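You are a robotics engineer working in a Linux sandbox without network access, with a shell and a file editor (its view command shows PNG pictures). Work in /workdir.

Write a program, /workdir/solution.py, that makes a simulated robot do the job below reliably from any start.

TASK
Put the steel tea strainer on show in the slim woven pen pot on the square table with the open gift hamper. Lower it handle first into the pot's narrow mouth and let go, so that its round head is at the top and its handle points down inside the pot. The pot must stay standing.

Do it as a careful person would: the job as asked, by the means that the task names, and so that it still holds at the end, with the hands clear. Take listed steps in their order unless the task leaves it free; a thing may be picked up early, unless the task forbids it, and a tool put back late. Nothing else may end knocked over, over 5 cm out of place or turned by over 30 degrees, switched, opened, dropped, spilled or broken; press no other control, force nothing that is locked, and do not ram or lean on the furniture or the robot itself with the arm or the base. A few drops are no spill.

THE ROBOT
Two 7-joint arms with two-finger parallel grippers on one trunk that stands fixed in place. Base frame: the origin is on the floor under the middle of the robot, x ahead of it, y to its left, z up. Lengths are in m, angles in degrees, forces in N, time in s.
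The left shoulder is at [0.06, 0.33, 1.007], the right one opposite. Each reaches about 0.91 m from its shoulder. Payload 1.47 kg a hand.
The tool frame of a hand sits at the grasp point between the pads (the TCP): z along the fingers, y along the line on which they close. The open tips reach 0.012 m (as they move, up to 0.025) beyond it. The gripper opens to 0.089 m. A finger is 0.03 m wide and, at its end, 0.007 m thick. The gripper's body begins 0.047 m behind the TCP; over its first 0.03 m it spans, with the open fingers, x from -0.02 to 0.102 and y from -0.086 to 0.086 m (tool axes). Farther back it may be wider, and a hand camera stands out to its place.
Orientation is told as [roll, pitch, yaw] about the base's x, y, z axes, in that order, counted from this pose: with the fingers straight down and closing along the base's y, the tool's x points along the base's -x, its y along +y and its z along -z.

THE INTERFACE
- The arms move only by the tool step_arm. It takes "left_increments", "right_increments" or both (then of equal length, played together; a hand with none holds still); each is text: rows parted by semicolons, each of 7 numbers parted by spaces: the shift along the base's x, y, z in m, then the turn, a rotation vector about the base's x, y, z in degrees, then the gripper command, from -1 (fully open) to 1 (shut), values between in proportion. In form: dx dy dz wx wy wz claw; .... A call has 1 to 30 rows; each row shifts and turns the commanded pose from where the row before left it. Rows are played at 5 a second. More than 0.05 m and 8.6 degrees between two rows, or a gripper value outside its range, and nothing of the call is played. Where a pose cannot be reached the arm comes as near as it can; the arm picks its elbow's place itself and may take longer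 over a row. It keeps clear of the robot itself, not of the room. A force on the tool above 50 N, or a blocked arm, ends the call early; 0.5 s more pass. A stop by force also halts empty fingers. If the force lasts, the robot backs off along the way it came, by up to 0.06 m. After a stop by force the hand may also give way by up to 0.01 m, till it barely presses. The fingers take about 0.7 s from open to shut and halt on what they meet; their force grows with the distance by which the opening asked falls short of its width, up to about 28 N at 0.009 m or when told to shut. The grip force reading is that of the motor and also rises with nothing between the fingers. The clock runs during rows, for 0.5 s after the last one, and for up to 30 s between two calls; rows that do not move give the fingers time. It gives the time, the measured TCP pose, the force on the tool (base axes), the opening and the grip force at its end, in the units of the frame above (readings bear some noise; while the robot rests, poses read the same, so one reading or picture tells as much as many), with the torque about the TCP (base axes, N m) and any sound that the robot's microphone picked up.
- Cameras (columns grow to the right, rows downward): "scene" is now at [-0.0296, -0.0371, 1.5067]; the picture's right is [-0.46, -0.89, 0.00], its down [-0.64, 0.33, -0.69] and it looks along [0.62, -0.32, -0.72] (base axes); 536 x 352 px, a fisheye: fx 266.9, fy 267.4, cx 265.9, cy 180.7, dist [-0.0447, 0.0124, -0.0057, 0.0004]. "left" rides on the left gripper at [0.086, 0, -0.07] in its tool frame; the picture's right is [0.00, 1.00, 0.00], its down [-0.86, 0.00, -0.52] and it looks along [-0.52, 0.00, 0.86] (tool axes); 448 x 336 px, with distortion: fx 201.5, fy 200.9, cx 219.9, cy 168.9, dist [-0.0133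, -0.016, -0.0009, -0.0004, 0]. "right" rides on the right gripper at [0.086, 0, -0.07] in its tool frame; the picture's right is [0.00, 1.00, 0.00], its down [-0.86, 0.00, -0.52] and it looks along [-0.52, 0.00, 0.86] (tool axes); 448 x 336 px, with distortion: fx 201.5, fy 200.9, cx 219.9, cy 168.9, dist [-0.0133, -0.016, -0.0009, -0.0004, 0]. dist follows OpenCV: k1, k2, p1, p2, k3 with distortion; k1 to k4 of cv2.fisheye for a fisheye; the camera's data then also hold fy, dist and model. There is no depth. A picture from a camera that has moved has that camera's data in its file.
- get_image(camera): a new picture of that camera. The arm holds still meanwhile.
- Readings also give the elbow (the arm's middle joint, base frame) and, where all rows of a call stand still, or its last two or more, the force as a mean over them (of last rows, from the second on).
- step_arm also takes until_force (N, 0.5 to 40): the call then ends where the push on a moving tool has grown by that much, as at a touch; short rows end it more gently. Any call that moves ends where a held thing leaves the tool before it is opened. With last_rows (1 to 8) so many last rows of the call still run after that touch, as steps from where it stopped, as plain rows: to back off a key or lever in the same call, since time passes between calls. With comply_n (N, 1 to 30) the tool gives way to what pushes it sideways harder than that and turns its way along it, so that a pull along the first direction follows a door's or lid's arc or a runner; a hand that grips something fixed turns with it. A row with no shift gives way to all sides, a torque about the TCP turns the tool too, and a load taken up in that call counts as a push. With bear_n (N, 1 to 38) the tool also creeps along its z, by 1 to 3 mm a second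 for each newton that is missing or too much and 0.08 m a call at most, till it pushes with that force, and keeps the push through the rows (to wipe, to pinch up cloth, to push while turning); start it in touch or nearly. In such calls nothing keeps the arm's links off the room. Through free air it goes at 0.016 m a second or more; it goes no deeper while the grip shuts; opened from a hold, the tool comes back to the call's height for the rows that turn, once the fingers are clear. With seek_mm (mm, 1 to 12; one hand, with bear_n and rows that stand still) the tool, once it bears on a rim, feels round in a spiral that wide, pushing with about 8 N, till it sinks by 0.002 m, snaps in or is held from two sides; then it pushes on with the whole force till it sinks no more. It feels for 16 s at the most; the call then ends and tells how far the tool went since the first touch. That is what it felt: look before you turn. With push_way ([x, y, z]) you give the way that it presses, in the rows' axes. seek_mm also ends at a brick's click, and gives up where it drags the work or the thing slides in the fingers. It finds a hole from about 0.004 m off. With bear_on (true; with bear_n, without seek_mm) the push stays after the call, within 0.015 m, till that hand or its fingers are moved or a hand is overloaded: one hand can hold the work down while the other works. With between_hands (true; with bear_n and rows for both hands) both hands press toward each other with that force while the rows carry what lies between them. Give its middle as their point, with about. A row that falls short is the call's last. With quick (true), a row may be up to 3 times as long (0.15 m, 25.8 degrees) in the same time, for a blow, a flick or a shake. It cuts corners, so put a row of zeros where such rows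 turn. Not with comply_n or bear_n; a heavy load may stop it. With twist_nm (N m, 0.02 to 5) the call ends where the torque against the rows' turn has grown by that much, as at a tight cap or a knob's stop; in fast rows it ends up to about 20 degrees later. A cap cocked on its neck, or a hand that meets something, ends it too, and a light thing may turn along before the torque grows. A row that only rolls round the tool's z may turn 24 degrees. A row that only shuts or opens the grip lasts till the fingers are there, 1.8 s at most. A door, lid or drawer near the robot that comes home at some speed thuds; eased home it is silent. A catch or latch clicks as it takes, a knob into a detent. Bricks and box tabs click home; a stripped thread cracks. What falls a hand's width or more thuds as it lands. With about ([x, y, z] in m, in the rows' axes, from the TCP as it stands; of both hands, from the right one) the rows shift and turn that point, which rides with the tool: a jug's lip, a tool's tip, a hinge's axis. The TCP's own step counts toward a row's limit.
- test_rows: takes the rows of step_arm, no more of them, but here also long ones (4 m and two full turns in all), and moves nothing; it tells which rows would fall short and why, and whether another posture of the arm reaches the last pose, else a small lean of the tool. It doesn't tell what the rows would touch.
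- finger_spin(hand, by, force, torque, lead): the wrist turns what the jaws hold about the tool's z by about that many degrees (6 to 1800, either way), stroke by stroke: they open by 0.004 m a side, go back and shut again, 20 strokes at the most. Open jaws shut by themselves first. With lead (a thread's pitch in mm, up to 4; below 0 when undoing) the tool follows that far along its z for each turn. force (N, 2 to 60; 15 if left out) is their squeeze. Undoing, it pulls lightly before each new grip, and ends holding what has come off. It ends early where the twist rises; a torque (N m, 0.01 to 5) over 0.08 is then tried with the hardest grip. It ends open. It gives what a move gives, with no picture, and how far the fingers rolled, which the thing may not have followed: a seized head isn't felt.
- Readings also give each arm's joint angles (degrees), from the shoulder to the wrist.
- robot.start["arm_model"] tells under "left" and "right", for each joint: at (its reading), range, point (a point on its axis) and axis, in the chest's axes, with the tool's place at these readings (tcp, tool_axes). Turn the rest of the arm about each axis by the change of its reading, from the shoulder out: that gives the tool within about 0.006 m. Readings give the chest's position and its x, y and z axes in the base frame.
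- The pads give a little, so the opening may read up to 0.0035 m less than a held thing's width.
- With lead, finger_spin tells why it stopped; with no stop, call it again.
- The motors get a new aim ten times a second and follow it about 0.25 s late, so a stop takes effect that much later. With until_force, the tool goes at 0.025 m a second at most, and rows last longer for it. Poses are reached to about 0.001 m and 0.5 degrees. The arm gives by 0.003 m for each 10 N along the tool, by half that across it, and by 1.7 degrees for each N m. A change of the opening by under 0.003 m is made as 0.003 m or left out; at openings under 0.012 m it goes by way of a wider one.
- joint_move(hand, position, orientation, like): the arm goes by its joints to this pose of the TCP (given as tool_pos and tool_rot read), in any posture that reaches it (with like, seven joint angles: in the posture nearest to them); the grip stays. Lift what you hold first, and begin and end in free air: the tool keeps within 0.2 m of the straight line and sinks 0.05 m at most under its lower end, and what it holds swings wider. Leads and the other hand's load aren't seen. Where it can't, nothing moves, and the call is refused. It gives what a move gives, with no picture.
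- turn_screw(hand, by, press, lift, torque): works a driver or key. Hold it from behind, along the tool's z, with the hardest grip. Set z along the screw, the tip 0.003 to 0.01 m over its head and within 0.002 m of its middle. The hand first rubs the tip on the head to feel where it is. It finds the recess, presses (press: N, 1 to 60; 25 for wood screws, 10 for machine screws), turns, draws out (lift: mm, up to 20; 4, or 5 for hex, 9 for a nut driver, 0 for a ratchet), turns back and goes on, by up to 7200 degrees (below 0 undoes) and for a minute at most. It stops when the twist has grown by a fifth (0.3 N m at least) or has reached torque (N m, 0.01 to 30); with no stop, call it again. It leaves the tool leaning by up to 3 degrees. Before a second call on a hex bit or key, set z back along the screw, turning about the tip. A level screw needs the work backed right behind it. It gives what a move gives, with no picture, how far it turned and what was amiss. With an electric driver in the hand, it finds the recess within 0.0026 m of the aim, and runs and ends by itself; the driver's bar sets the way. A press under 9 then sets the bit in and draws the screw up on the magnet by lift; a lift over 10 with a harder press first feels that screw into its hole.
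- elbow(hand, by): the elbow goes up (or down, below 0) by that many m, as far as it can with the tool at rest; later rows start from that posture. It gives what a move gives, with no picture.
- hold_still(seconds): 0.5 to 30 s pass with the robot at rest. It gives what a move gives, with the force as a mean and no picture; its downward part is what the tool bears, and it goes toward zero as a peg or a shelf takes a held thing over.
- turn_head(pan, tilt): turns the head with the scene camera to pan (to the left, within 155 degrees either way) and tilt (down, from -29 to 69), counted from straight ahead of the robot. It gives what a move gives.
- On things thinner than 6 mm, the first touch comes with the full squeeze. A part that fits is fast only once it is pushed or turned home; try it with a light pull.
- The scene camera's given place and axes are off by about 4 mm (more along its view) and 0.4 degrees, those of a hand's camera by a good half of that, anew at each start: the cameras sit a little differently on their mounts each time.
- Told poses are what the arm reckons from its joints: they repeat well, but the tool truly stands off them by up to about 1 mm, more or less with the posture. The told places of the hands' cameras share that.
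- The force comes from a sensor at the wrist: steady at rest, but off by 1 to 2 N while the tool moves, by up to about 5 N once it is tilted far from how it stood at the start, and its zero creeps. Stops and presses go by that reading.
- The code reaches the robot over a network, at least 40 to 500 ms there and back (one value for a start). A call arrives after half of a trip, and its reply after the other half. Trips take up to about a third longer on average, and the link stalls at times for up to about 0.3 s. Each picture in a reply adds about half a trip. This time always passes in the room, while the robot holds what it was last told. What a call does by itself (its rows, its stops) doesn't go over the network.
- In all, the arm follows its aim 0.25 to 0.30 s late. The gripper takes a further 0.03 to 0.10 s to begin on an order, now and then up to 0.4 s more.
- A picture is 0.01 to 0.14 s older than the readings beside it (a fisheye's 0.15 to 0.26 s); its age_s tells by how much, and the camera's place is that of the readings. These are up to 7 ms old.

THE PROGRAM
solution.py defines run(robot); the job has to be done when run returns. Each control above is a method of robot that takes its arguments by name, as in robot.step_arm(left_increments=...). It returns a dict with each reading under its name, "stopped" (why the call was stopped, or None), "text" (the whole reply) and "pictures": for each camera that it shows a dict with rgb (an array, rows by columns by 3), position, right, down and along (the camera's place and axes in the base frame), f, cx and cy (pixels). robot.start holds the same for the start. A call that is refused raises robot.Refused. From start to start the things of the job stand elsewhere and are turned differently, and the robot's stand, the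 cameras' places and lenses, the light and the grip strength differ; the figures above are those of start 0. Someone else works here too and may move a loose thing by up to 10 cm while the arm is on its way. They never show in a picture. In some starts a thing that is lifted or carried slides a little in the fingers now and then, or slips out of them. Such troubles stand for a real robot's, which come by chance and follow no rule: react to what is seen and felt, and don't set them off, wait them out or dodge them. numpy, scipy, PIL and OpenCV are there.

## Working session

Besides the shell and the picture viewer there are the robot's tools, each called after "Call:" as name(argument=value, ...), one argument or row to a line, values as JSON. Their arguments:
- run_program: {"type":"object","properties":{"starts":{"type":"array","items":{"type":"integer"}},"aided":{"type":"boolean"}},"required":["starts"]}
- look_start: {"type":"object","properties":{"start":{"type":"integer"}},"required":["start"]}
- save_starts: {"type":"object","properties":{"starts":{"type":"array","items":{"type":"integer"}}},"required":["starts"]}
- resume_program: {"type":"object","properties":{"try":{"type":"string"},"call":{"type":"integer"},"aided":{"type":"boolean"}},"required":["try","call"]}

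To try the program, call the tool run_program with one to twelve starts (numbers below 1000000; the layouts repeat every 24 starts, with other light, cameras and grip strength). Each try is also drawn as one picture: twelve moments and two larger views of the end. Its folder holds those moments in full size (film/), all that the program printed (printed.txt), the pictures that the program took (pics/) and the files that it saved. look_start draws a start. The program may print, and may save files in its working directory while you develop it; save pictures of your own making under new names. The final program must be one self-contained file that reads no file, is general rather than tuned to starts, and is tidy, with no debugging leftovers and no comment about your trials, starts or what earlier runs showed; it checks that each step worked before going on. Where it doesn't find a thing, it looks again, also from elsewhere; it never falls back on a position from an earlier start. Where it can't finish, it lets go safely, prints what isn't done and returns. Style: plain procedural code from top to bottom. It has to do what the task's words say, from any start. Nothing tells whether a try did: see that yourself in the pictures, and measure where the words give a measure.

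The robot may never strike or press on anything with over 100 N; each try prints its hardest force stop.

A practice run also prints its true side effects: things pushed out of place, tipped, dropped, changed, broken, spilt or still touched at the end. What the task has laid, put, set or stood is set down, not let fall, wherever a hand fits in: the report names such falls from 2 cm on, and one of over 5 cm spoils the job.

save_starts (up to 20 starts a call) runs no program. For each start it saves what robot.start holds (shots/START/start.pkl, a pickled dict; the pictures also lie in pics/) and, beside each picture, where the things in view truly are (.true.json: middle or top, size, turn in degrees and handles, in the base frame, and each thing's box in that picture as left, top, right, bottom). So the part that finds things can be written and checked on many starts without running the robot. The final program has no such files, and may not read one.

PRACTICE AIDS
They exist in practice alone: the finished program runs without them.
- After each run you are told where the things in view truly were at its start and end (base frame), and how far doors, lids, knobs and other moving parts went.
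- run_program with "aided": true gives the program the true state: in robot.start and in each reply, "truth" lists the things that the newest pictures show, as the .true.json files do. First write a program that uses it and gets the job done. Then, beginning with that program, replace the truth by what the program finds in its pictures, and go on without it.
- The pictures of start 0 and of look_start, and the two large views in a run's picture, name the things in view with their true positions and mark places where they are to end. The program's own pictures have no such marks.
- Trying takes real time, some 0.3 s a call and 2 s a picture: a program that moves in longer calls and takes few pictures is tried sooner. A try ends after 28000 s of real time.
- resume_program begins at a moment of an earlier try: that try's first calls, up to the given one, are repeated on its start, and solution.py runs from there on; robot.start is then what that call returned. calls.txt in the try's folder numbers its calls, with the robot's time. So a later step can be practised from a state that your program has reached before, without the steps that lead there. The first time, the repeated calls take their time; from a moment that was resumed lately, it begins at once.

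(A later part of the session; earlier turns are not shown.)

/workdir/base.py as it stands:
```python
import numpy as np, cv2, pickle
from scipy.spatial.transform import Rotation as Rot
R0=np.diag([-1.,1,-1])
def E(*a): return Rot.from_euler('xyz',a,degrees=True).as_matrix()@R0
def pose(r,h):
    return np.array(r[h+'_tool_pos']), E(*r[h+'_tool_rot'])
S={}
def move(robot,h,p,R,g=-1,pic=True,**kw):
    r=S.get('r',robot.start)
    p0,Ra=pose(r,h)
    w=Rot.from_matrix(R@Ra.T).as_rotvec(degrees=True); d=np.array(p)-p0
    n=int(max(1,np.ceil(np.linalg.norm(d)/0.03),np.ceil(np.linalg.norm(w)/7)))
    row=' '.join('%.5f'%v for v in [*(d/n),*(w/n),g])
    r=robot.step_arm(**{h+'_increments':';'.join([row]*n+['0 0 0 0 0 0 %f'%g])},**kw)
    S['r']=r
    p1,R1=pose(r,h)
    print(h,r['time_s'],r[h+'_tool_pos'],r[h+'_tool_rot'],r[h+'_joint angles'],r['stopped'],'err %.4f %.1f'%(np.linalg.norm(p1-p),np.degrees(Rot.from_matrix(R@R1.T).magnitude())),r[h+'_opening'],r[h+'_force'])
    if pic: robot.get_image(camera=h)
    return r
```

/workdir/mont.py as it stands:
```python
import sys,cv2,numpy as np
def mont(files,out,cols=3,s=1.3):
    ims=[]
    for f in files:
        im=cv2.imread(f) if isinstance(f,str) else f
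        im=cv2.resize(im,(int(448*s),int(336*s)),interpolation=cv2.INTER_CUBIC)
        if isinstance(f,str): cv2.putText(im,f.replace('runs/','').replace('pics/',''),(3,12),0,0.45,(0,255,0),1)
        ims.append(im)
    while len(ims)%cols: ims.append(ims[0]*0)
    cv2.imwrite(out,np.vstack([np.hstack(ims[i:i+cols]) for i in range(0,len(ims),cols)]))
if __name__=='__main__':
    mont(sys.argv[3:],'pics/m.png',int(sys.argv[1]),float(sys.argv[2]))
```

View /workdir/pics/m.png

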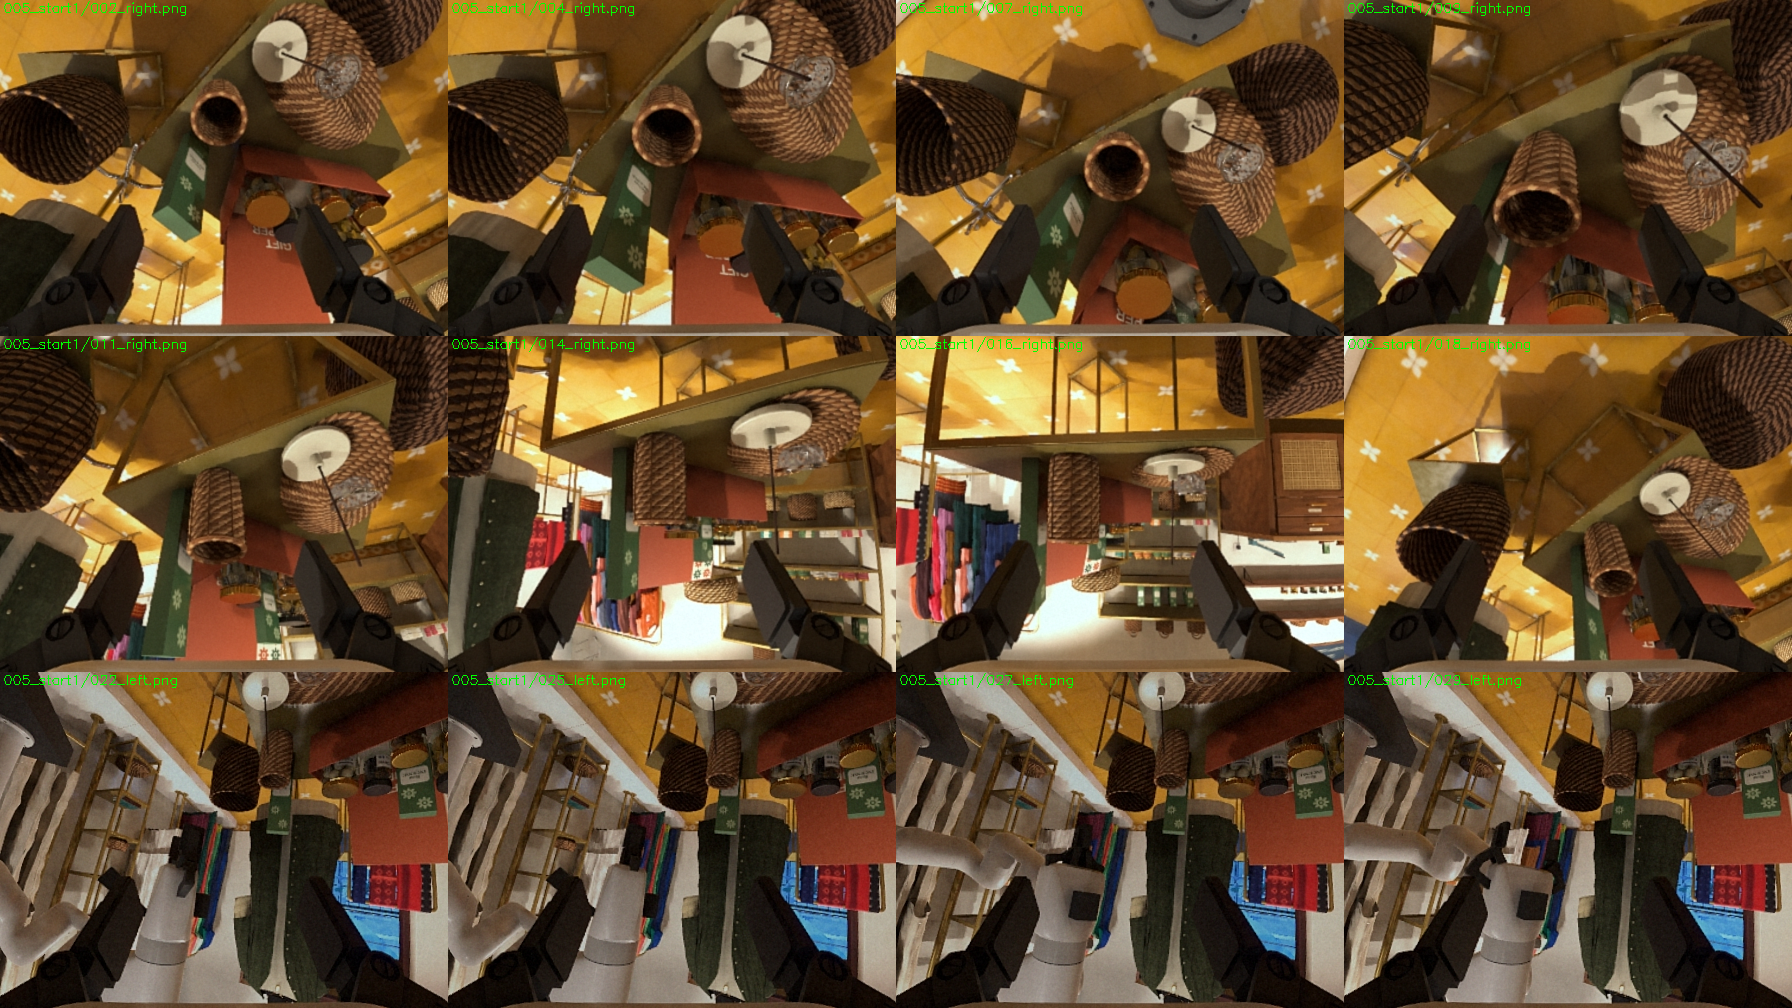

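```bash
cd /workdir; cat > lib.py <<'E'
import numpy as np, cv2, json, pickle, glob
from scipy.spatial.transform import Rotation as Rot
def load(f):
    f=f.replace('.png','')
    p=json.load(open(f+'.json'))
    for k in ['position','right','down','along','dist']: p[k]=np.array(p[k])
    p['rgb']=cv2.imread(f+'.png')[:,:,::-1].copy()
    return p
def project(p,X):
    d=(np.asarray(X)-p['position'])@np.array([p['right'],p['down'],p['along']]).T
    z=np.maximum(d[...,2],1e-3); x=d[...,0]/z; y=d[...,1]/z; k=p['dist']; r2=x*x+y*y
    if p['model']=='fisheye':
        r=np.sqrt(r2)+1e-9; t=np.arctan(r); t2=t*t
        s=t*(1+t2*(k[0]+t2*(k[1]+t2*(k[2]+t2*k[3]))))/r; u,v=x*s,y*s
    else:
        q=np.minimum(r2,2.5); s=1+q*(k[0]+q*(k[1]+q*k[4]))
        u=x*s+2*k[2]*x*y+k[3]*(r2+2*x*x); v=y*s+k[2]*(r2+2*y*y)+2*k[3]*x*y
    return np.stack([u*p['f']+p['cx'],v*p['fy']+p['cy']],-1)
def ray(p,uv):
    K=np.array([[p['f'],0,p['cx']],[0,p['fy'],p['cy']],[0,0,1]]); uv=np.array(uv,float).reshape(-1,1,2)
    n=(cv2.fisheye.undistortPoints(uv,K,p['dist']) if p['model']=='fisheye' else cv2.undistortPoints(uv,K,p['dist'])).reshape(-1,2)
    d=n[:,:1]*p['right']+n[:,1:]*p['down']+p['along']
    return d/np.linalg.norm(d,axis=1,keepdims=True)
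def tri(obs):
    A=np.zeros((3,3));b=np.zeros(3)
    for p,uv in obs:
        d=ray(p,uv)[0]; M=np.eye(3)-np.outer(d,d); A+=M; b+=M@p['position']
    X=np.linalg.solve(A,b)
    return X,[np.round(project(p,X)-uv,1) for p,uv in obs]
def crop(p,pts,s=4,m=12,size=None,gamma=0.8,dots=True,col=(0,255,0)):
    uv=project(p,pts); lo=uv.min(0)-m; hi=uv.max(0)+m
    if size is not None: s=min(size[0]/(hi-lo)[0],size[1]/(hi-lo)[1]); sz=size
    else: sz=tuple(((hi-lo)*s).astype(int))
    M=np.array([[s,0,-lo[0]*s],[0,s,-lo[1]*s]])
    im=cv2.warpAffine(np.ascontiguousarray(p['rgb'][:,:,::-1]),M,sz,flags=cv2.INTER_CUBIC)
    im=(255*(im/255.)**gamma).astype(np.uint8)
    if dots:
        for q in (uv-lo)*s: cv2.circle(im,(int(round(q[0])),int(round(q[1]))),1,col,-1)
    return im
def grid(ims,cols,out='pics/m.png'):
    ims=list(ims)
    while len(ims)%cols: ims.append(ims[0]*0)
    cv2.imwrite(out,np.vstack([np.hstack(ims[i:i+cols]) for i in range(0,len(ims),cols)]))
E
cat > fit1.py <<'E'
from lib import *
V={k:load(f'runs/004_start0/pics/{k}_left') for k in ['002','004','007','009','011','014','016','018']}
t=np.radians(np.arange(0,360,10))
def model(r=0.0312,L=0.137,w=0.006):
    ring=np.c_[r*np.cos(t),r*np.sin(t),0*t]
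    x=np.linspace(0.033,L,14)
    wires=np.vstack([np.c_[x,0*x+s*w,0*x] for s in(-1,1)])
    hook=np.array([[-0.049,0.005,0],[-0.049,-0.005,0],[-0.04,0.006,0],[-0.04,-0.006,0]])
    bot=np.c_[0.02*np.cos(t[::3]),0.02*np.sin(t[::3]),0*t[::3]-0.028]
    return np.vstack([ring,wires,hook,bot])
ims=[]
for k,p in V.items():
    c,yaw=([0.675,0.173,0.65],45) if k<'005' else ([0.688,0.149,0.65],49)
    R=Rot.from_euler('yz',[13.5,yaw],degrees=True).as_matrix()
    H=np.array(c)+Rot.from_euler('z',yaw,degrees=True).apply([-0.043,0,0.0095])
    if k in('002','014'): continue
    ims.append(crop(p,model()@R.T+H,size=(620,560)))
grid(ims,3)
E
python3 fit1.py
```

```text
(no output)
```

View /workdir/pics/m.png

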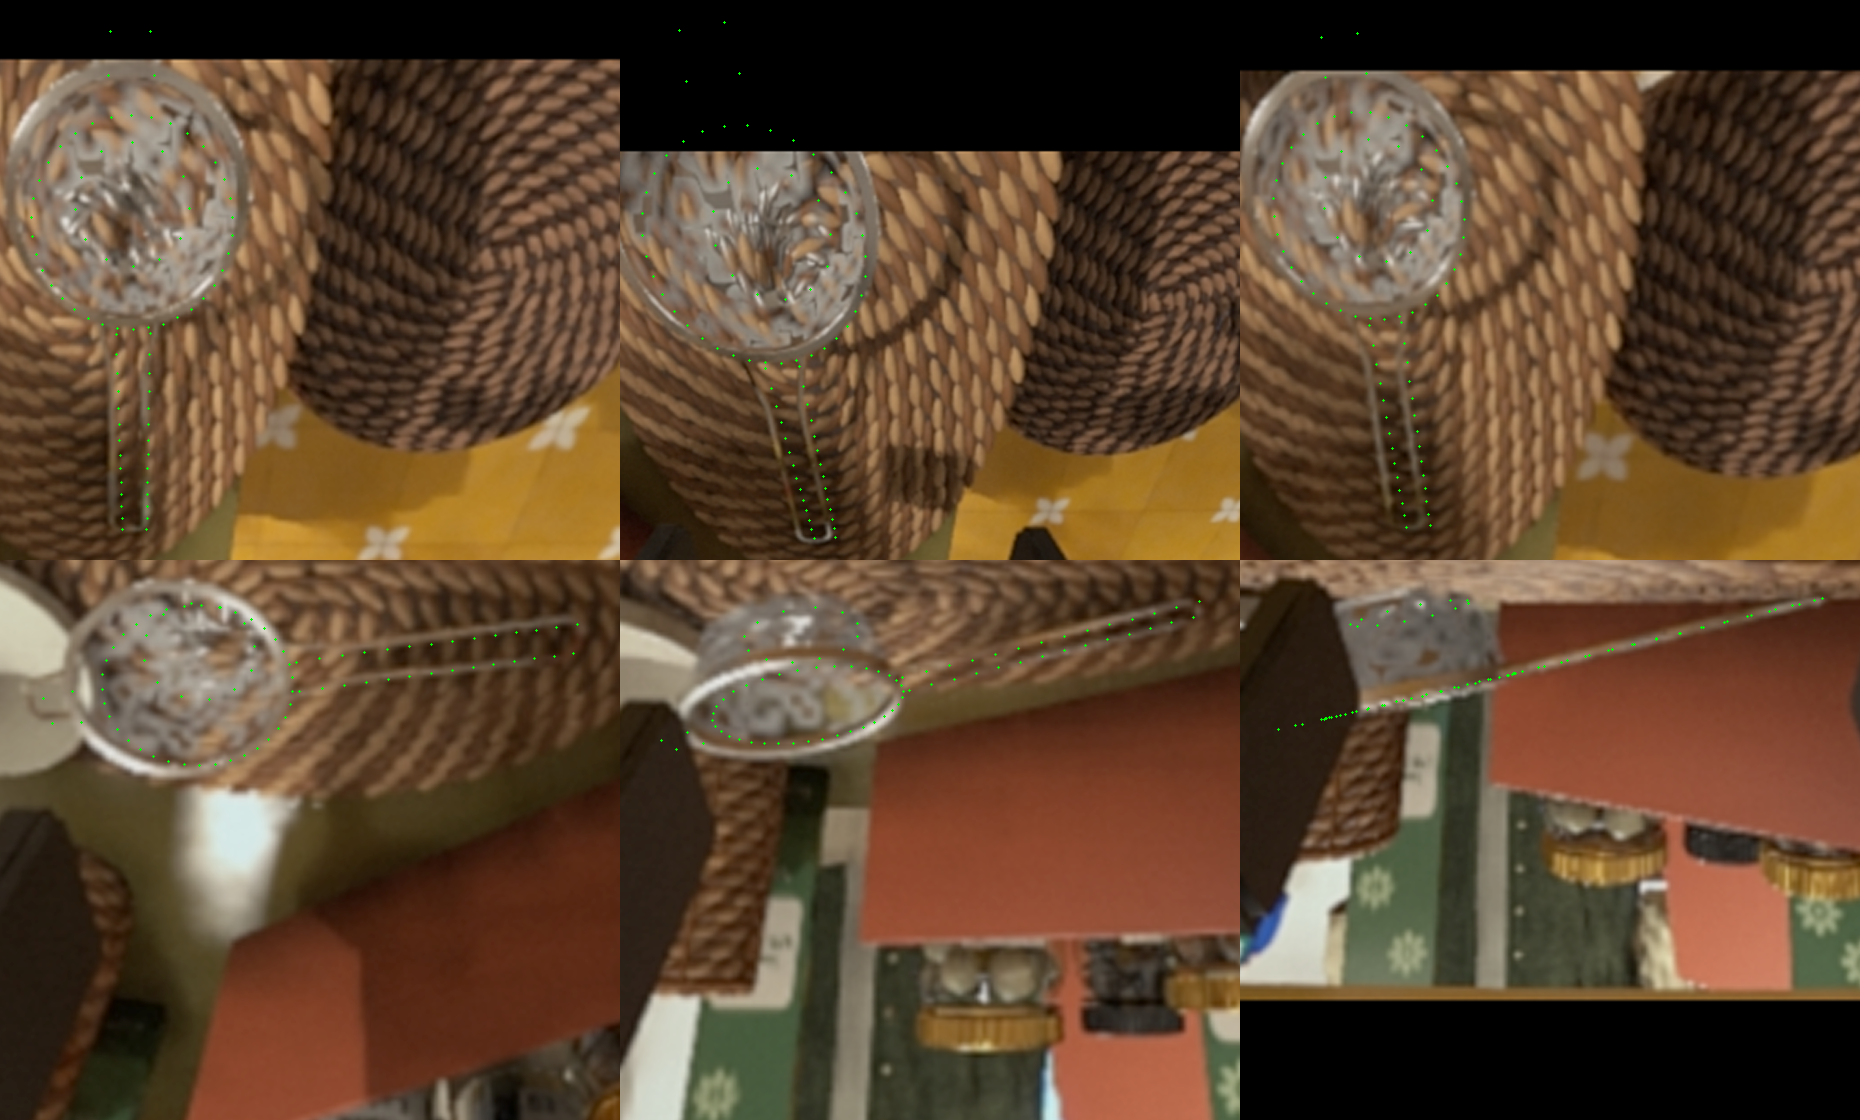

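```bash
cd /workdir; cat > kin.py <<'E'
import numpy as np, pickle, json
from scipy.spatial.transform import Rotation as Rot
D=pickle.load(open('shots/0/start.pkl','rb')); AM=D['arm_model']; CH=np.array(D['chest position'])
def unit(v): v=np.array(v,float); return v/np.linalg.norm(v)
def fk(h,q):
    m=AM[h]; R=np.eye(3); t=CH.copy(); ax=[];pt=[]
    turns=Rot.from_rotvec(np.array(m['axis'])*np.radians(q-np.array(m['at']))[:,None]).as_matrix()
    for a,p,T in zip(m['axis'],np.array(m['point']),turns):
        ax.append(R@a); pt.append(R@p+t); t=t+R@(p-T@p); R=R@T
    return R@m['tcp']+t, R@np.array(m['tool_axes']).T, np.array(ax), np.array(pt)
def ik(h,p,R,q0,pref=None,it=80):
    q=np.array(q0,float); lo,hi=np.array(AM[h]['range']).T; pref=q.copy() if pref is None else np.array(pref)
    for i in range(it):
        pp,RR,ax,pt=fk(h,q)
        e=np.r_[p-pp,0.3*Rot.from_matrix(R@RR.T).as_rotvec()]
        J=np.vstack([np.cross(ax,pp-pt).T,0.3*ax.T])
        Ji=J.T@np.linalg.inv(J@J.T+2e-4*np.eye(6))
        dq=np.degrees(Ji@e)
        if i<it-25: dq+=0.1*(np.eye(7)-Ji@J)@((pref-q)*[1,1,2,0,.3,.3,.1])
        q=np.clip(q+dq*min(1,15/(np.abs(dq).max()+1e-9)),lo+3,hi-3)
    return q,np.linalg.norm(e)
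def frame(z,x):
    z=unit(z); y=unit(np.cross(z,x)); return np.c_[np.cross(y,z),y,z]
def dirv(az,el):
    az,el=np.radians([az,el]); return np.array([np.cos(az)*np.cos(el),np.sin(az)*np.cos(el),-np.sin(el)])
def slack(h,p,R):
    S=np.array([.06,.33 if h=='left' else -.33,1.007]); d=p-0.2468*R[:,2]-S; a=d@R[:,2]; b=np.linalg.norm(d-a*R[:,2])
    return 0.6488-np.hypot(a,b-0.0765)
def layout(s):
    T={}
    for c in ['scene','left','right']:
        for t in json.load(open(f'shots/{s}/pics/000_{c}.true.json'))['things']: T[t['name']]=t
    c=np.array(T['tea strainer']['centre']); P=np.array(T['woven pen pot']['centre']); P[2]=0.745
    return c+[-0.0318,-0.0318,0.011],P
E
cat > plan1.py <<'E'
from kin import *
np.set_printoptions(suppress=True,precision=0,linewidth=200)
PL=[-20,55,60,90,-40,80,-100]; PR=[-20,55,60,90,-40,80,30]
for s in [21,0,5,2,9,8,11]:
    H,P=layout(s); h=dirv(45,14)
    out=[]
    for a in range(0,60,5):
        R=frame(dirv(-45,90-a),-h); p=H+0.065*h-0.012*R[:,2]
        if slack('left',p,R)>0.012: break
    q,e=ik('left',p,R,PL); print(s,'pick lean',a,'%.3f'%slack('left',p,R),q,'%.4f'%e)
    az=np.degrees(np.arctan2(P[1]+.33,P[0]-.06))
    for el in (45,35,25):
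        R=frame(dirv(az,el),[0,0,1]); p=P+[0,0,0.025]-0.008*R[:,2]
        q,e=ik('right',p,R,PR); q2,e2=ik('right',p+[0,0,.14],R,q,PR); print('    place',el,'%.3f'%slack('right',p,R),q,'%.4f'%e,'%.3f'%slack('right',p+[0,0,.14],R),q2)
for X in [[0.6,0.05,0.88],[0.68,0.05,0.88],[0.74,0.05,0.88],[0.7,0.15,0.88]]:
  for fw in (0,30,60):
    for a in (0,35):
        X=np.array(X); naz=90-a/2
        n=dirv(naz,0); h=dirv(naz-90,90-fw); v=np.cross(h,n)
        zR=h*np.cos(np.radians(57))+n*np.sin(np.radians(57)); RR=frame(zR,-h)
        zL=(-n*np.cos(np.radians(a))+v*np.sin(np.radians(a)))*np.cos(np.radians(14))+h*np.sin(np.radians(14))
        RL=frame(zL,-h); pL=X+0.065*h-0.012*RL[:,2]; pR=X-0.008*zR
        ql,el=ik('left',pL,RL,PL); qr,er=ik('right',pR,RR,PR)
        print(X*100,fw,a,'L %.3f'%slack('left',pL,RL),ql,'%.4f'%el,'R %.3f'%slack('right',pR,RR),qr,'%.4f'%er)
E
python3 plan1.py
```

```text
21 pick lean 0 0.157 [-42.  64.  49. 100. -64.  49. -97.] 0.0000
    place 45 0.191 [ -17.   67.   61.  103. -125.   31.   78.] 0.0000 0.203 [-21.  47.  65. 107. -97.  27.  64.]
    place 35 0.196 [ -20.   70.   62.  106. -149.   33.   95.] 0.0000 0.222 [ -25.   52.   69.  109. -124.   28.   85.]
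    place 25 0.188 [ -21.   71.   61.  109. -170.   38.  112.] 0.0000 0.229 [ -28.   57.   72.  113. -148.   32.  101.]
0 pick lean 0 0.072 [-20.  76.  52.  73. -62.  60. -94.] 0.0000
    place 45 0.170 [ -26.   67.   58.   97. -122.   29.   77.] 0.0000 0.182 [-29.  48.  61. 102. -93.  26.  61.]
    place 35 0.176 [ -29.   70.   59.  100. -147.   31.   95.] 0.0000 0.201 [ -33.   52.   65.  104. -121.   25.   83.]
    place 25 0.169 [ -29.   71.   59.  103. -169.   36.  114.] 0.0000 0.208 [ -36.   56.   68.  107. -147.   30.  102.]
5 pick lean 10 0.029 [ -4.  85.  54.  53. -62.  55. -92.] 0.0000
    place 45 0.137 [ -29.   69.   55.   88. -116.   27.   71.] 0.0000 0.148 [-32.  52.  58.  94. -89.  27.  56.]
    place 35 0.143 [ -32.   72.   57.   91. -142.   27.   91.] 0.0000 0.167 [ -35.   54.   61.   96. -117.   24.   78.]
    place 25 0.138 [ -33.   73.   57.   94. -166.   32.  111.] 0.0000 0.174 [ -38.   58.   64.   98. -144.   27.   99.]
2 pick lean 35 0.019 [ -6.  94.  54.  47. -55.  27. -99.] 0.0000
    place 45 0.093 [ -25.   74.   53.   75. -106.   25.   61.] 0.0000 0.103 [-28.  58.  56.  81. -84.  30.  48.]
    place 35 0.100 [ -28.   76.   55.   77. -134.   23.   83.] 0.0000 0.122 [ -31.   60.   57.   84. -109.   23.   69.]
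    place 25 0.096 [ -30.   78.   57.   79. -162.   26.  105.] 0.0000 0.130 [ -34.   63.   61.   86. -139.   24.   91.]
9 pick lean 40 0.015 [ -19.   96.   56.   45.  -37.   27. -126.] 0.0000
    place 45 0.005 [  8.  91.  54.  30. -75.  28.  22.] 0.0000 0.014 [  2.  75.  56.  41. -71.  38.  24.]
    place 35 0.014 [  3.  92.  53.  37. -97.  16.  43.] 0.0000 0.033 [ -4.  74.  55.  52. -89.  25.  41.]
    place 25 0.012 [   4.   96.   54.   29. -125.    7.   68.] 0.0000 0.041 [  -6.   76.   56.   53. -116.   17.   64.]
8 pick lean 55 0.012 [   2.  104.   57.   41.  -38.    4. -116.] 0.0000
    place 45 0.075 [ -26.   76.   52.   70. -102.   25.   56.] 0.0000 0.086 [-28.  60.  56.  76. -82.  30.  44.]
    place 35 0.083 [ -28.   78.   54.   71. -130.   21.   79.] 0.0000 0.104 [ -31.   62.   56.   79. -106.   23.   65.]
    place 25 0.080 [ -31.   80.   57.   73. -160.   24.  102.] 0.0000 0.112 [ -34.   65.   59.   80. -136.   22.   88.]
11 pick lean 55 0.012 [  -4.  104.   60.   43.  -30.    7. -128.] 0.0000
    place 45 0.048 [-17.  80.  52.  59. -94.  25.  47.] 0.0000 0.058 [-20.  65.  56.  65. -79.  33.  38.]
    place 35 0.057 [ -20.   82.   53.   60. -122.   19.   69.] 0.0000 0.077 [ -23.   66.   55.   70. -100.   23.   57.]
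    place 25 0.054 [ -22.   85.   58.   61. -154.   19.   95.] 0.0000 0.085 [ -26.   69.   58.   71. -130.   20.   81.]
[60.  5. 88.] 0 0 L 0.169 [ -47.   77.   66.  107.   21.   34. -117.] 0.0000 R 0.158 [-34.  72.  74. 104. -22.  27. -65.] 0.0000
[60.  5. 88.] 0 35 L 0.233 [-56.  93.  71. 123. -14.   4. -90.] 0.0000 R 0.206 [-34.  67.  68. 113. -51.   5. -25.] 0.0000
[60.  5. 88.] 30 0 L 0.166 [ -49.   85.   72.  107.   11.   25. -140.] 0.0000 R 0.212 [-36.  72.  68. 113. -57.   2. -58.] 0.0000
[60.  5. 88.] 30 35 L 0.193 [ -57.  112.   78.  114.    4.   12. -144.] 0.0000 R 0.238 [ -35.   71.   72.  108. -136.   13.   30.] 0.0000
[60.  5. 88.] 60 0 L 0.164 [ -50.   94.   77.  106.    4.   21. -165.] 0.0000 R 0.238 [ -39.   91.   77.  104. -148.    6.   -9.] 0.0000
[60.  5. 88.] 60 35 L 0.129 [ -50.  115.   84.   97.   10.   34. -172.] 0.0349 R 0.239 [ -38.   78.   76.  116. -172.   31.   33.] 0.0064
[68.  5. 88.] 0 0 L 0.091 [ -34.   79.   62.   84.   21.   45. -113.] 0.0000 R 0.081 [-23.  73.  69.  81. -11.  38. -74.] 0.0000
[68.  5. 88.] 0 35 L 0.157 [ -46.   89.   73.  104.    5.   13. -102.] 0.0000 R 0.132 [-28.  72.  69.  95. -35.  15. -43.] 0.0000
[68.  5. 88.] 30 0 L 0.088 [ -35.   83.   66.   83.   21.   38. -142.] 0.0000 R 0.138 [-30.  78.  71.  97. -38.  12. -79.] 0.0000
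[68.  5. 88.] 30 35 L 0.119 [ -42.   99.   76.   92.   33.   25. -158.] 0.0000 R 0.168 [ -25.   72.   63.   91. -111.    3.    7.] 0.0000
[68.  5. 88.] 60 0 L 0.086 [ -36.   88.   72.   82.   19.   33. -172.] 0.0000 R 0.167 [ -28.   86.   67.   86. -114.   -7.  -36.] 0.0000
[68.  5. 88.] 60 35 L 0.056 [ -33.  115.   91.   71.   13.   46. -172.] 0.0192 R 0.176 [ -30.   79.   73.   96. -172.   19.   33.] 0.0003
[74.  5. 88.] 0 0 L 0.032 [ -23.   86.   62.   59.   16.   56. -107.] 0.0000 R 0.024 [-10.  78.  65.  54.  -9.  51. -78.] 0.0000
[74.  5. 88.] 0 35 L 0.099 [ -35.   85.   69.   87.   18.   23. -109.] 0.0000 R 0.075 [-19.  75.  68.  78. -24.  24. -54.] 0.0000
[74.  5. 88.] 30 0 L 0.030 [ -22.   88.   64.   57.   18.   50. -137.] 0.0000 R 0.081 [-22.  80.  71.  80. -25.  20. -92.] 0.0000
[74.  5. 88.] 30 35 L 0.062 [ -28.   92.   68.   71.   44.   38. -158.] 0.0000 R 0.114 [-19.  73.  58.  84. -68.   0. -34.] 0.0000
[74.  5. 88.] 60 0 L 0.028 [ -21.   89.   66.   56.   23.   47. -170.] 0.0000 R 0.113 [  -3.   80.   41.   46. -125.  -32.    4.] 0.0000
[74.  5. 88.] 60 35 L 0.000 [  -4.  107.   76.   21.   40.   70. -172.] 0.0043 R 0.125 [ -23.   85.   74.   78. -164.   10.   21.] 0.0000
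[70. 15. 88.] 0 0 L 0.068 [ -40.   80.   59.   76.   19.   59. -112.] 0.0000 R 0.028 [ -2.  79.  66.  56. -13.  42. -71.] 0.0000
[70. 15. 88.] 0 35 L 0.141 [ -51.   80.   67.   99.   23.   28. -115.] 0.0000 R 0.072 [ -8.  76.  66.  75. -35.  18. -40.] 0.0000
[70. 15. 88.] 30 0 L 0.067 [ -39.   81.   62.   75.   21.   52. -142.] 0.0000 R 0.078 [-10.  80.  69.  77. -37.  13. -77.] 0.0000
[70. 15. 88.] 30 35 L 0.103 [ -46.   88.   65.   86.   43.   41. -159.] 0.0000 R 0.100 [ -7.  75.  58.  74. -98.   5.   0.] 0.0000
[70. 15. 88.] 60 0 L 0.066 [ -41.   85.   67.   75.   21.   47. -172.] 0.0002 R 0.101 [ -6.  84.  59.  67. -99. -11. -38.] 0.0000
[70. 15. 88.] 60 35 L 0.041 [ -38.  111.   84.   63.   20.   59. -172.] 0.0038 R 0.101 [  -9.   77.   66.   77. -168.   18.   39.] 0.0000
```

```bash
cd /workdir; cat >> base.py <<'E'
def unit(v): v=np.array(v,float); return v/np.linalg.norm(v)
def frame(z,x):
    z=unit(z); y=unit(np.cross(z,x)); return np.c_[np.cross(y,z),y,z]
def dirv(az,el):
    az,el=np.radians([az,el]); return np.array([np.cos(az)*np.cos(el),np.sin(az)*np.cos(el),-np.sin(el)])
def jmove(robot,h,p,R,like):
    r=robot.joint_move(hand=h,position=list(map(float,p)),orientation=list(map(float,Rot.from_matrix(R@R0).as_euler('xyz',degrees=True))),like=like)
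    S['r']=r; print('jm',h,r['time_s'],r[h+'_tool_pos'],r[h+'_tool_rot'],r[h+'_joint angles'],r['stopped']); return r
def claw(w): return 1-2*w/0.089
def grip(robot,h,g,n=1):
    r=robot.step_arm(**{h+'_increments':';'.join(['0 0 0 0 0 0 %f'%g]*n)}); S['r']=r
    print('grip',h,r['time_s'],r[h+'_opening'],r[h+'_gripper_force'],r[h+'_force'],r['stopped']); return r
def truth(robot,cam,name='tea strainer'):
    x=robot.get_image(camera=cam)
    for t in x['truth']:
        if t['name']==name: print('   truth',{k:v for k,v in t.items() if k not in('name',)}); return t
    print('   no truth')
E
cat base.py > solution.py; cat >> solution.py <<'E'
def run(robot):
    r=robot.start
    T={t['name']:t for t in r['truth']}
    t=T['tea strainer']
    jmove(robot,'left',[0.5,0.3,1.0],E(0,0,45),[-40,40,60,110,-40,80,-100])
    jmove(robot,'right',[0.5,-0.2,1.0],frame(dirv(20,35),[0,0,1]),[-40,40,60,110,-120,30,80])
    for a in (0,20,35,50):
        for d in (0.15,0.06,0):
            yaw=t['yaw']+180; h=dirv(yaw,14); H=np.array(t['centre'])-0.045*dirv(yaw,0)+[0,0,0.011]
            R=frame(dirv(yaw-90,90-a),-dirv(yaw,0)); p=H+0.06*h-0.012*R[:,2]
            move(robot,'left',p-d*R[:,2],R,g=claw(0.036),pic=False)
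            t=truth(robot,'left') or t
        grip(robot,'left',1); truth(robot,'left')
        move(robot,'left',p+[0,0,0.08],R,g=1,pic=False); truth(robot,'left')
        grip(robot,'left',1,15); truth(robot,'left'); robot.get_image(camera='right')
        move(robot,'left',p+[0,0,0.004],R,g=1,pic=False)
        grip(robot,'left',claw(0.036))
        move(robot,'left',p-0.06*R[:,2],R,g=claw(0.036),pic=False); t=truth(robot,'left') or t
E
```

```text
(no output)
```

Call:
run_program(
  starts=[4],
  aided=true,
)

```text
start 4: the program ran to its end; ended at 71 s after 70 calls; force stops 0; side effects: strainer on the floor; strainer was dropped, not set down; picture: runs/006_start4/film.png
truly, at the start (base frame, m): tea strainer middle [0.671, 0.105, 0.65], turned -135.0 degrees; woven pen pot middle [0.701, -0.117, 0.683], turned 117.0 degrees; agarbatti stick middle [0.612, -0.018, 0.712], turned -135.0 degrees; incense box middle [0.77, -0.17, 0.737], turned -143.0 degrees; incense holder middle [0.605, -0.024, 0.641], turned -135.0 degrees
truly, at the end (base frame, m): tea strainer middle [0.826, 0.179, 0.035], turned -142.0 degrees; woven pen pot middle [0.701, -0.117, 0.683], turned 117.0 degrees; oval woven mat middle [0.664, 0.057, 0.623], turned -135.0 degrees; agarbatti stick middle [0.614, -0.029, 0.712], turned -136.0 degrees; incense holder middle [0.608, -0.035, 0.641], turned -136.0 degrees; snack jar middle [0.849, 0.084, 0.718], turned -162.0 degrees; snack jar middle [0.863, 0.16, 0.717], turned -170.0 degrees; hamper insert middle [0.875, 0.047, 0.654], turned -102.0 degrees; snack jar middle [0.832, -0.043, 0.726], turned -146.0 degrees; hamper box middle [0.902, 0.042, 0.672], turned -102.0 degrees; display table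 middle [0.812, 0.004, 0.31], turned -135.0 degrees; snack jar middle [0.928, 0.126, 0.736], turned -178.0 degrees; spice jar middle [0.888, 0.004, 0.725], turned -154.0 degrees; incense box middle [0.917, 0.059, 0.756], turned -115.0 degrees; incense box middle [0.77, -0.17, 0.737], turned -143.0 degrees; hamper lid middle [0.99, 0.023, 0.763], turned -102.0 degrees
left 53.2 0.036 0.1 [0.1, 0.7, 0.9] None
left 54.4 [0.6277, 0.1411, 0.7057] [-34.9, -0.1, 37.8] [-22.7, 52.5, 34.3, 117.8, -20.7, -5.9, -126.4] None err 0.0007 0.2 0.036 [0.2, 0.8, 0.6]
   truth {'centre': [0.634, 0.106, 0.65], 'size': [0.184, 0.065, 0.047], 'yaw': 171.0, 'tilt': 3, 'foot_top_z': [0.625, 0.675], 'handles': [[0.673, 0.1, 0.64]]}
left 57.0 [0.667, 0.2278, 0.7505] [-50.2, 0.0, -8.6] [-49.8, 96.6, 81.7, 76.6, -43.6, 69.3, -175.2] None err 0.0014 0.4 0.036 [0.1, 0.0, 2.4]
   truth {'centre': [0.634, 0.106, 0.65], 'size': [0.184, 0.065, 0.047], 'yaw': 171.0, 'tilt': 3, 'foot_top_z': [0.625, 0.675], 'handles': [[0.673, 0.1, 0.64]]}
left 58.8 [0.6562, 0.157, 0.6922] [-50.2, 0.0, -9.1] [-44.0, 100.9, 77.5, 77.6, -46.1, 60.4, -174.2] None err 0.0016 0.2 0.036 [0.1, 0.2, 2.6]
   truth {'centre': [0.634, 0.106, 0.65], 'size': [0.184, 0.065, 0.047], 'yaw': 171.0, 'tilt': 3, 'foot_top_z': [0.625, 0.675], 'handles': [[0.673, 0.1, 0.64]]}
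left 60.1 [0.6501, 0.1147, 0.6578] [-49.5, -0.2, -9.0] [-39.3, 103.4, 75.0, 76.5, -47.7, 54.9, -173.4] None err 0.0043 0.5 0.036 [1.2, 2.2, 6.8]
   truth {'centre': [0.635, 0.101, 0.65], 'size': [0.184, 0.065, 0.047], 'yaw': 171.0, 'tilt': 3, 'foot_top_z': [0.625, 0.675], 'handles': [[0.674, 0.094, 0.64]]}
grip left 61.5 0.0028 24.7 [0.0, 0.3, 2.4] None
   truth {'centre': [0.635, 0.111, 0.651], 'size': [0.184, 0.065, 0.047], 'yaw': 149.0, 'tilt': 39, 'foot_top_z': [0.612, 0.69], 'handles': [[0.673, 0.096, 0.643]]}
left 63.1 [0.6489, 0.1126, 0.7349] [-50.1, 0.2, -9.3] [-42.4, 97.8, 79.4, 82.8, -46.8, 58.1, -167.3] None err 0.0009 0.4 0.0028 [-0.1, 0.4, 2.3]
   truth {'centre': [0.636, 0.11, 0.731], 'size': [0.184, 0.065, 0.047], 'yaw': 149.0, 'tilt': 38, 'foot_top_z': [0.693, 0.77], 'handles': [[0.673, 0.094, 0.724]]}
grip left 66.9 0.0028 24.7 [0.0, 0.2, 2.3] None
   truth {'centre': [0.636, 0.11, 0.731], 'size': [0.184, 0.065, 0.047], 'yaw': 149.0, 'tilt': 38, 'foot_top_z': [0.692, 0.77], 'handles': [[0.673, 0.094, 0.724]]}
left 68.6 [0.6477, 0.1126, 0.6578] [-50.1, -0.1, -8.9] [-39.7, 103.7, 75.1, 77.1, -47.7, 54.6, -173.3] None err 0.0010 0.2 0.0028 [0.0, 0.1, 2.4]
grip left 69.8 0.036 0.0 [0.1, -0.9, 4.7] None
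left 71.0 [0.6555, 0.1584, 0.6924] [-50.0, 0.1, -8.8] [-44.5, 101.0, 77.6, 78.2, -46.8, 60.3, -173.6] None err 0.0004 0.2 0.036 [0.0, 0.1, 2.3]
   truth {'centre': [0.79, 0.181, 0.049], 'size': [0.184, 0.065, 0.047], 'yaw': -140.0, 'tilt': 47, 'foot_top_z': [-0.017, 0.114], 'handles': [[0.817, 0.212, 0.054]]}
```

```bash
cd /workdir; sed -e "s/'size': \[[^]]*\], //" runs/006_start4/printed.txt | head -58 | cut -c1-190; python3 mont.py 5 0.85 $(ls runs/006_start4/pics/*t.png | tail -n +3 | head -25)
```

```text
jm left 2.0 [0.4996, 0.3005, 0.9996] [0.0, 0.2, 44.9] [-12.3, -6.8, 15.3, 118.7, 2.1, 68.0, -132.9] None
jm right 6.5 [0.5003, -0.2001, 1.0002] [0.3, 55.0, -159.8] [-12.9, -19.3, 11.4, 156.3, -61.7, -22.9, 49.6] None
left 9.6 [0.6801, 0.114, 0.808] [0.0, -0.1, 45.4] [7.8, 47.8, 16.8, 75.2, -14.5, 59.0, -107.8] None err 0.0006 0.4 0.036 [-0.2, 0.1, 0.3]
   truth {'centre': [0.671, 0.105, 0.65], 'yaw': -135.0, 'tilt': 0, 'foot_top_z': [0.626, 0.673], 'handles': [[0.699, 0.134, 0.64]]}
left 11.2 [0.6806, 0.1144, 0.719] [-0.2, -0.2, 44.9] [8.6, 56.4, 15.3, 75.3, -16.7, 50.2, -107.1] None err 0.0006 0.3 0.036 [0.1, -0.1, 0.2]
   truth {'centre': [0.671, 0.105, 0.65], 'yaw': -135.0, 'tilt': 0, 'foot_top_z': [0.626, 0.673], 'handles': [[0.699, 0.134, 0.64]]}
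left 12.7 [0.6804, 0.114, 0.6585] [0.0, 0.1, 44.9] [9.4, 64.1, 14.2, 71.8, -17.7, 46.3, -106.9] None err 0.0004 0.1 0.036 [0.2, 0.2, 0.2]
   truth {'centre': [0.671, 0.105, 0.65], 'yaw': -135.0, 'tilt': 0, 'foot_top_z': [0.626, 0.673], 'handles': [[0.699, 0.134, 0.64]]}
grip left 13.9 0.0176 27.6 [0.2, 0.1, 0.5] None
   truth {'centre': [0.671, 0.105, 0.65], 'yaw': -135.0, 'tilt': 0, 'foot_top_z': [0.626, 0.674], 'handles': [[0.7, 0.134, 0.64]]}
left 15.5 [0.6802, 0.1144, 0.7388] [0.0, 0.0, 44.9] [8.0, 54.5, 16.2, 75.5, -16.6, 52.3, -107.2] None err 0.0004 0.1 0.0176 [0.6, 0.0, 0.1]
   truth {'centre': [0.671, 0.105, 0.729], 'yaw': -135.0, 'tilt': 0, 'foot_top_z': [0.705, 0.753], 'handles': [[0.699, 0.134, 0.72]]}
grip left 19.2 0.0176 27.6 [0.2, 0.0, -0.3] None
   truth {'centre': [0.671, 0.105, 0.729], 'yaw': -135.0, 'tilt': 0, 'foot_top_z': [0.705, 0.753], 'handles': [[0.699, 0.134, 0.72]]}
left 21.0 [0.6803, 0.1146, 0.6621] [0.0, 0.1, 44.9] [9.1, 63.6, 14.7, 72.2, -18.2, 46.5, -106.7] None err 0.0005 0.1 0.0176 [0.1, 0.1, -0.3]
grip left 22.0 0.0356 0.2 [0.1, 0.0, 0.1] None
left 23.2 [0.6797, 0.1139, 0.7182] [0.0, 0.1, 44.9] [8.1, 56.7, 16.1, 75.1, -17.3, 50.6, -106.8] None err 0.0008 0.1 0.0356 [0.2, 0.0, 0.3]
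   truth {'centre': [0.673, 0.106, 0.65], 'yaw': -135.0, 'tilt': 3, 'foot_top_z': [0.625, 0.675], 'handles': [[0.701, 0.134, 0.64]]}
left 25.0 [0.6438, 0.1549, 0.7991] [-20.0, -0.2, 45.4] [-11.9, 33.8, 27.7, 111.9, -10.7, 20.9, -115.7] None err 0.0008 0.4 0.0356 [0.0, 0.2, 0.0]
   truth {'centre': [0.673, 0.106, 0.65], 'yaw': -135.0, 'tilt': 3, 'foot_top_z': [0.625, 0.675], 'handles': [[0.701, 0.134, 0.64]]}
left 26.8 [0.6645, 0.1328, 0.7143] [-19.8, 0.0, 44.8] [-4.3, 48.1, 21.5, 102.9, -15.2, 15.4, -112.9] None err 0.0005 0.3 0.0356 [0.2, 0.7, 0.5]
   truth {'centre': [0.644, 0.098, 0.65], 'yaw': -136.0, 'tilt': 3, 'foot_top_z': [0.625, 0.675], 'handles': [[0.673, 0.126, 0.64]]}
left 28.3 [0.651, 0.1098, 0.6582] [-20.0, -0.1, 44.1] [1.0, 55.0, 17.6, 101.2, -17.2, 9.1, -110.0] None err 0.0006 0.1 0.0356 [0.1, 0.5, 0.1]
   truth {'centre': [0.644, 0.098, 0.65], 'yaw': -136.0, 'tilt': 3, 'foot_top_z': [0.625, 0.675], 'handles': [[0.673, 0.126, 0.64]]}
grip left 29.5 0.0176 27.9 [0.2, 0.7, 0.2] None
   truth {'centre': [0.643, 0.099, 0.65], 'yaw': -141.0, 'tilt': 2, 'foot_top_z': [0.624, 0.676], 'handles': [[0.674, 0.124, 0.641]]}
left 31.1 [0.6505, 0.1097, 0.7375] [-20.0, -0.1, 44.2] [-2.4, 43.9, 21.9, 105.8, -14.8, 16.0, -110.7] None err 0.0005 0.2 0.0176 [0.1, 0.4, 0.2]
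   truth {'centre': [0.643, 0.098, 0.73], 'yaw': -141.0, 'tilt': 2, 'foot_top_z': [0.704, 0.755], 'handles': [[0.674, 0.124, 0.72]]}
grip left 34.9 0.0176 28.3 [0.1, 0.4, 0.2] None
   truth {'centre': [0.643, 0.098, 0.729], 'yaw': -141.0, 'tilt': 2, 'foot_top_z': [0.704, 0.755], 'handles': [[0.674, 0.124, 0.72]]}
left 36.6 [0.6508, 0.1107, 0.6619] [-20.0, 0.5, 43.7] [-0.4, 54.7, 19.0, 101.3, -17.2, 10.0, -111.1] None err 0.0006 0.6 0.0176 [-0.1, 0.5, 0.1]
grip left 37.6 0.036 0.1 [0.0, 0.5, 0.4] None
left 38.8 [0.6361, 0.1248, 0.7137] [-19.9, -0.1, 44.1] [-3.9, 45.0, 21.4, 109.4, -16.9, 11.8, -110.4] None err 0.0005 0.2 0.036 [0.0, 0.3, 0.2]
   truth {'centre': [0.643, 0.101, 0.65], 'yaw': -142.0, 'tilt': 3, 'foot_top_z': [0.625, 0.675], 'handles': [[0.675, 0.126, 0.64]]}
left 40.6 [0.597, 0.1824, 0.7796] [-35.1, 0.0, 37.9] [-41.3, 41.0, 48.2, 130.0, -20.4, -0.2, -128.1] None err 0.0009 0.1 0.036 [0.0, 0.8, 0.7]
   truth {'centre': [0.643, 0.101, 0.65], 'yaw': -142.0, 'tilt': 3, 'foot_top_z': [0.625, 0.675], 'handles': [[0.675, 0.126, 0.64]]}
left 42.4 [0.6279, 0.1413, 0.7055] [-35.1, 0.1, 37.9] [-23.2, 52.8, 34.7, 117.8, -20.8, -5.9, -126.6] None err 0.0004 0.2 0.036 [0.0, 0.6, 0.8]
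   truth {'centre': [0.643, 0.101, 0.65], 'yaw': -142.0, 'tilt': 3, 'foot_top_z': [0.625, 0.675], 'handles': [[0.675, 0.126, 0.64]]}
left 43.8 [0.6487, 0.1145, 0.6573] [-34.9, -0.2, 38.1] [-14.6, 61.7, 29.7, 107.6, -20.3, -7.3, -125.8] None err 0.0011 0.2 0.0364 [-1.8, 0.3, 4.4]
   truth {'centre': [0.644, 0.1, 0.65], 'yaw': -142.0, 'tilt': 3, 'foot_top_z': [0.624, 0.675], 'handles': [[0.676, 0.124, 0.64]]}
grip left 45.1 0.0028 25.2 [0.7, 0.5, 2.6] None
   truth {'centre': [0.641, 0.105, 0.653], 'yaw': -163.0, 'tilt': 53, 'foot_top_z': [0.606, 0.7], 'handles': [[0.677, 0.124, 0.644]]}
left 46.7 [0.6485, 0.1144, 0.7358] [-34.8, 0.1, 38.2] [-19.1, 50.1, 35.3, 113.7, -16.2, -1.2, -125.5] None err 0.0009 0.3 0.0028 [-0.1, 0.7, 0.1]
   truth {'centre': [0.641, 0.105, 0.732], 'yaw': -162.0, 'tilt': 53, 'foot_top_z': [0.684, 0.78], 'handles': [[0.676, 0.124, 0.722]]}
grip left 50.5 0.0028 24.5 [0.1, 0.8, 0.3] None
   truth {'centre': [0.641, 0.105, 0.732], 'yaw': -162.0, 'tilt': 53, 'foot_top_z': [0.684, 0.78], 'handles': [[0.676, 0.124, 0.722]]}
left 52.2 [0.6494, 0.1146, 0.6603] [-35.0, 0.5, 38.2] [-15.5, 61.6, 30.8, 107.7, -18.9, -6.4, -127.2] None err 0.0002 0.5 0.0028 [0.0, 0.4, 0.5]
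grip left 53.2 0.036 0.1 [0.1, 0.7, 0.9] None
left 54.4 [0.6277, 0.1411, 0.7057] [-34.9, -0.1, 37.8] [-22.7, 52.5, 34.3, 117.8, -20.7, -5.9, -126.4] None err 0.0007 0.2 0.036 [0.2, 0.8, 0.6]
   truth {'centre': [0.634, 0.106, 0.65], 'yaw': 171.0, 'tilt': 3, 'foot_top_z': [0.625, 0.675], 'handles': [[0.673, 0.1, 0.64]]}
left 57.0 [0.667, 0.2278, 0.7505] [-50.2, 0.0, -8.6] [-49.8, 96.6, 81.7, 76.6, -43.6, 69.3, -175.2] None err 0.0014 0.4 0.036 [0.1, 0.0, 2.4]
   truth {'centre': [0.634, 0.106, 0.65], 'yaw': 171.0, 'tilt': 3, 'foot_top_z': [0.625, 0.675], 'handles': [[0.673, 0.1, 0.64]]}
left 58.8 [0.6562, 0.157, 0.6922] [-50.2, 0.0, -9.1] [-44.0, 100.9, 77.5, 77.6, -46.1, 60.4, -174.2] None err 0.0016 0.2 0.036 [0.1, 0.2, 2.6]
   truth {'centre': [0.634, 0.106, 0.65], 'yaw': 171.0, 'tilt': 3, 'foot_top_z': [0.625, 0.675], 'handles': [[0.673, 0.1, 0.64]]}
left 60.1 [0.6501, 0.1147, 0.6578] [-49.5, -0.2, -9.0] [-39.3, 103.4, 75.0, 76.5, -47.7, 54.9, -173.4] None err 0.0043 0.5 0.036 [1.2, 2.2, 6.8]
   truth {'centre': [0.635, 0.101, 0.65], 'yaw': 171.0, 'tilt': 3, 'foot_top_z': [0.625, 0.675], 'handles': [[0.674, 0.094, 0.64]]}
grip left 61.5 0.0028 24.7 [0.0, 0.3, 2.4] None
   truth {'centre': [0.635, 0.111, 0.651], 'yaw': 149.0, 'tilt': 39, 'foot_top_z': [0.612, 0.69], 'handles': [[0.673, 0.096, 0.643]]}
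```

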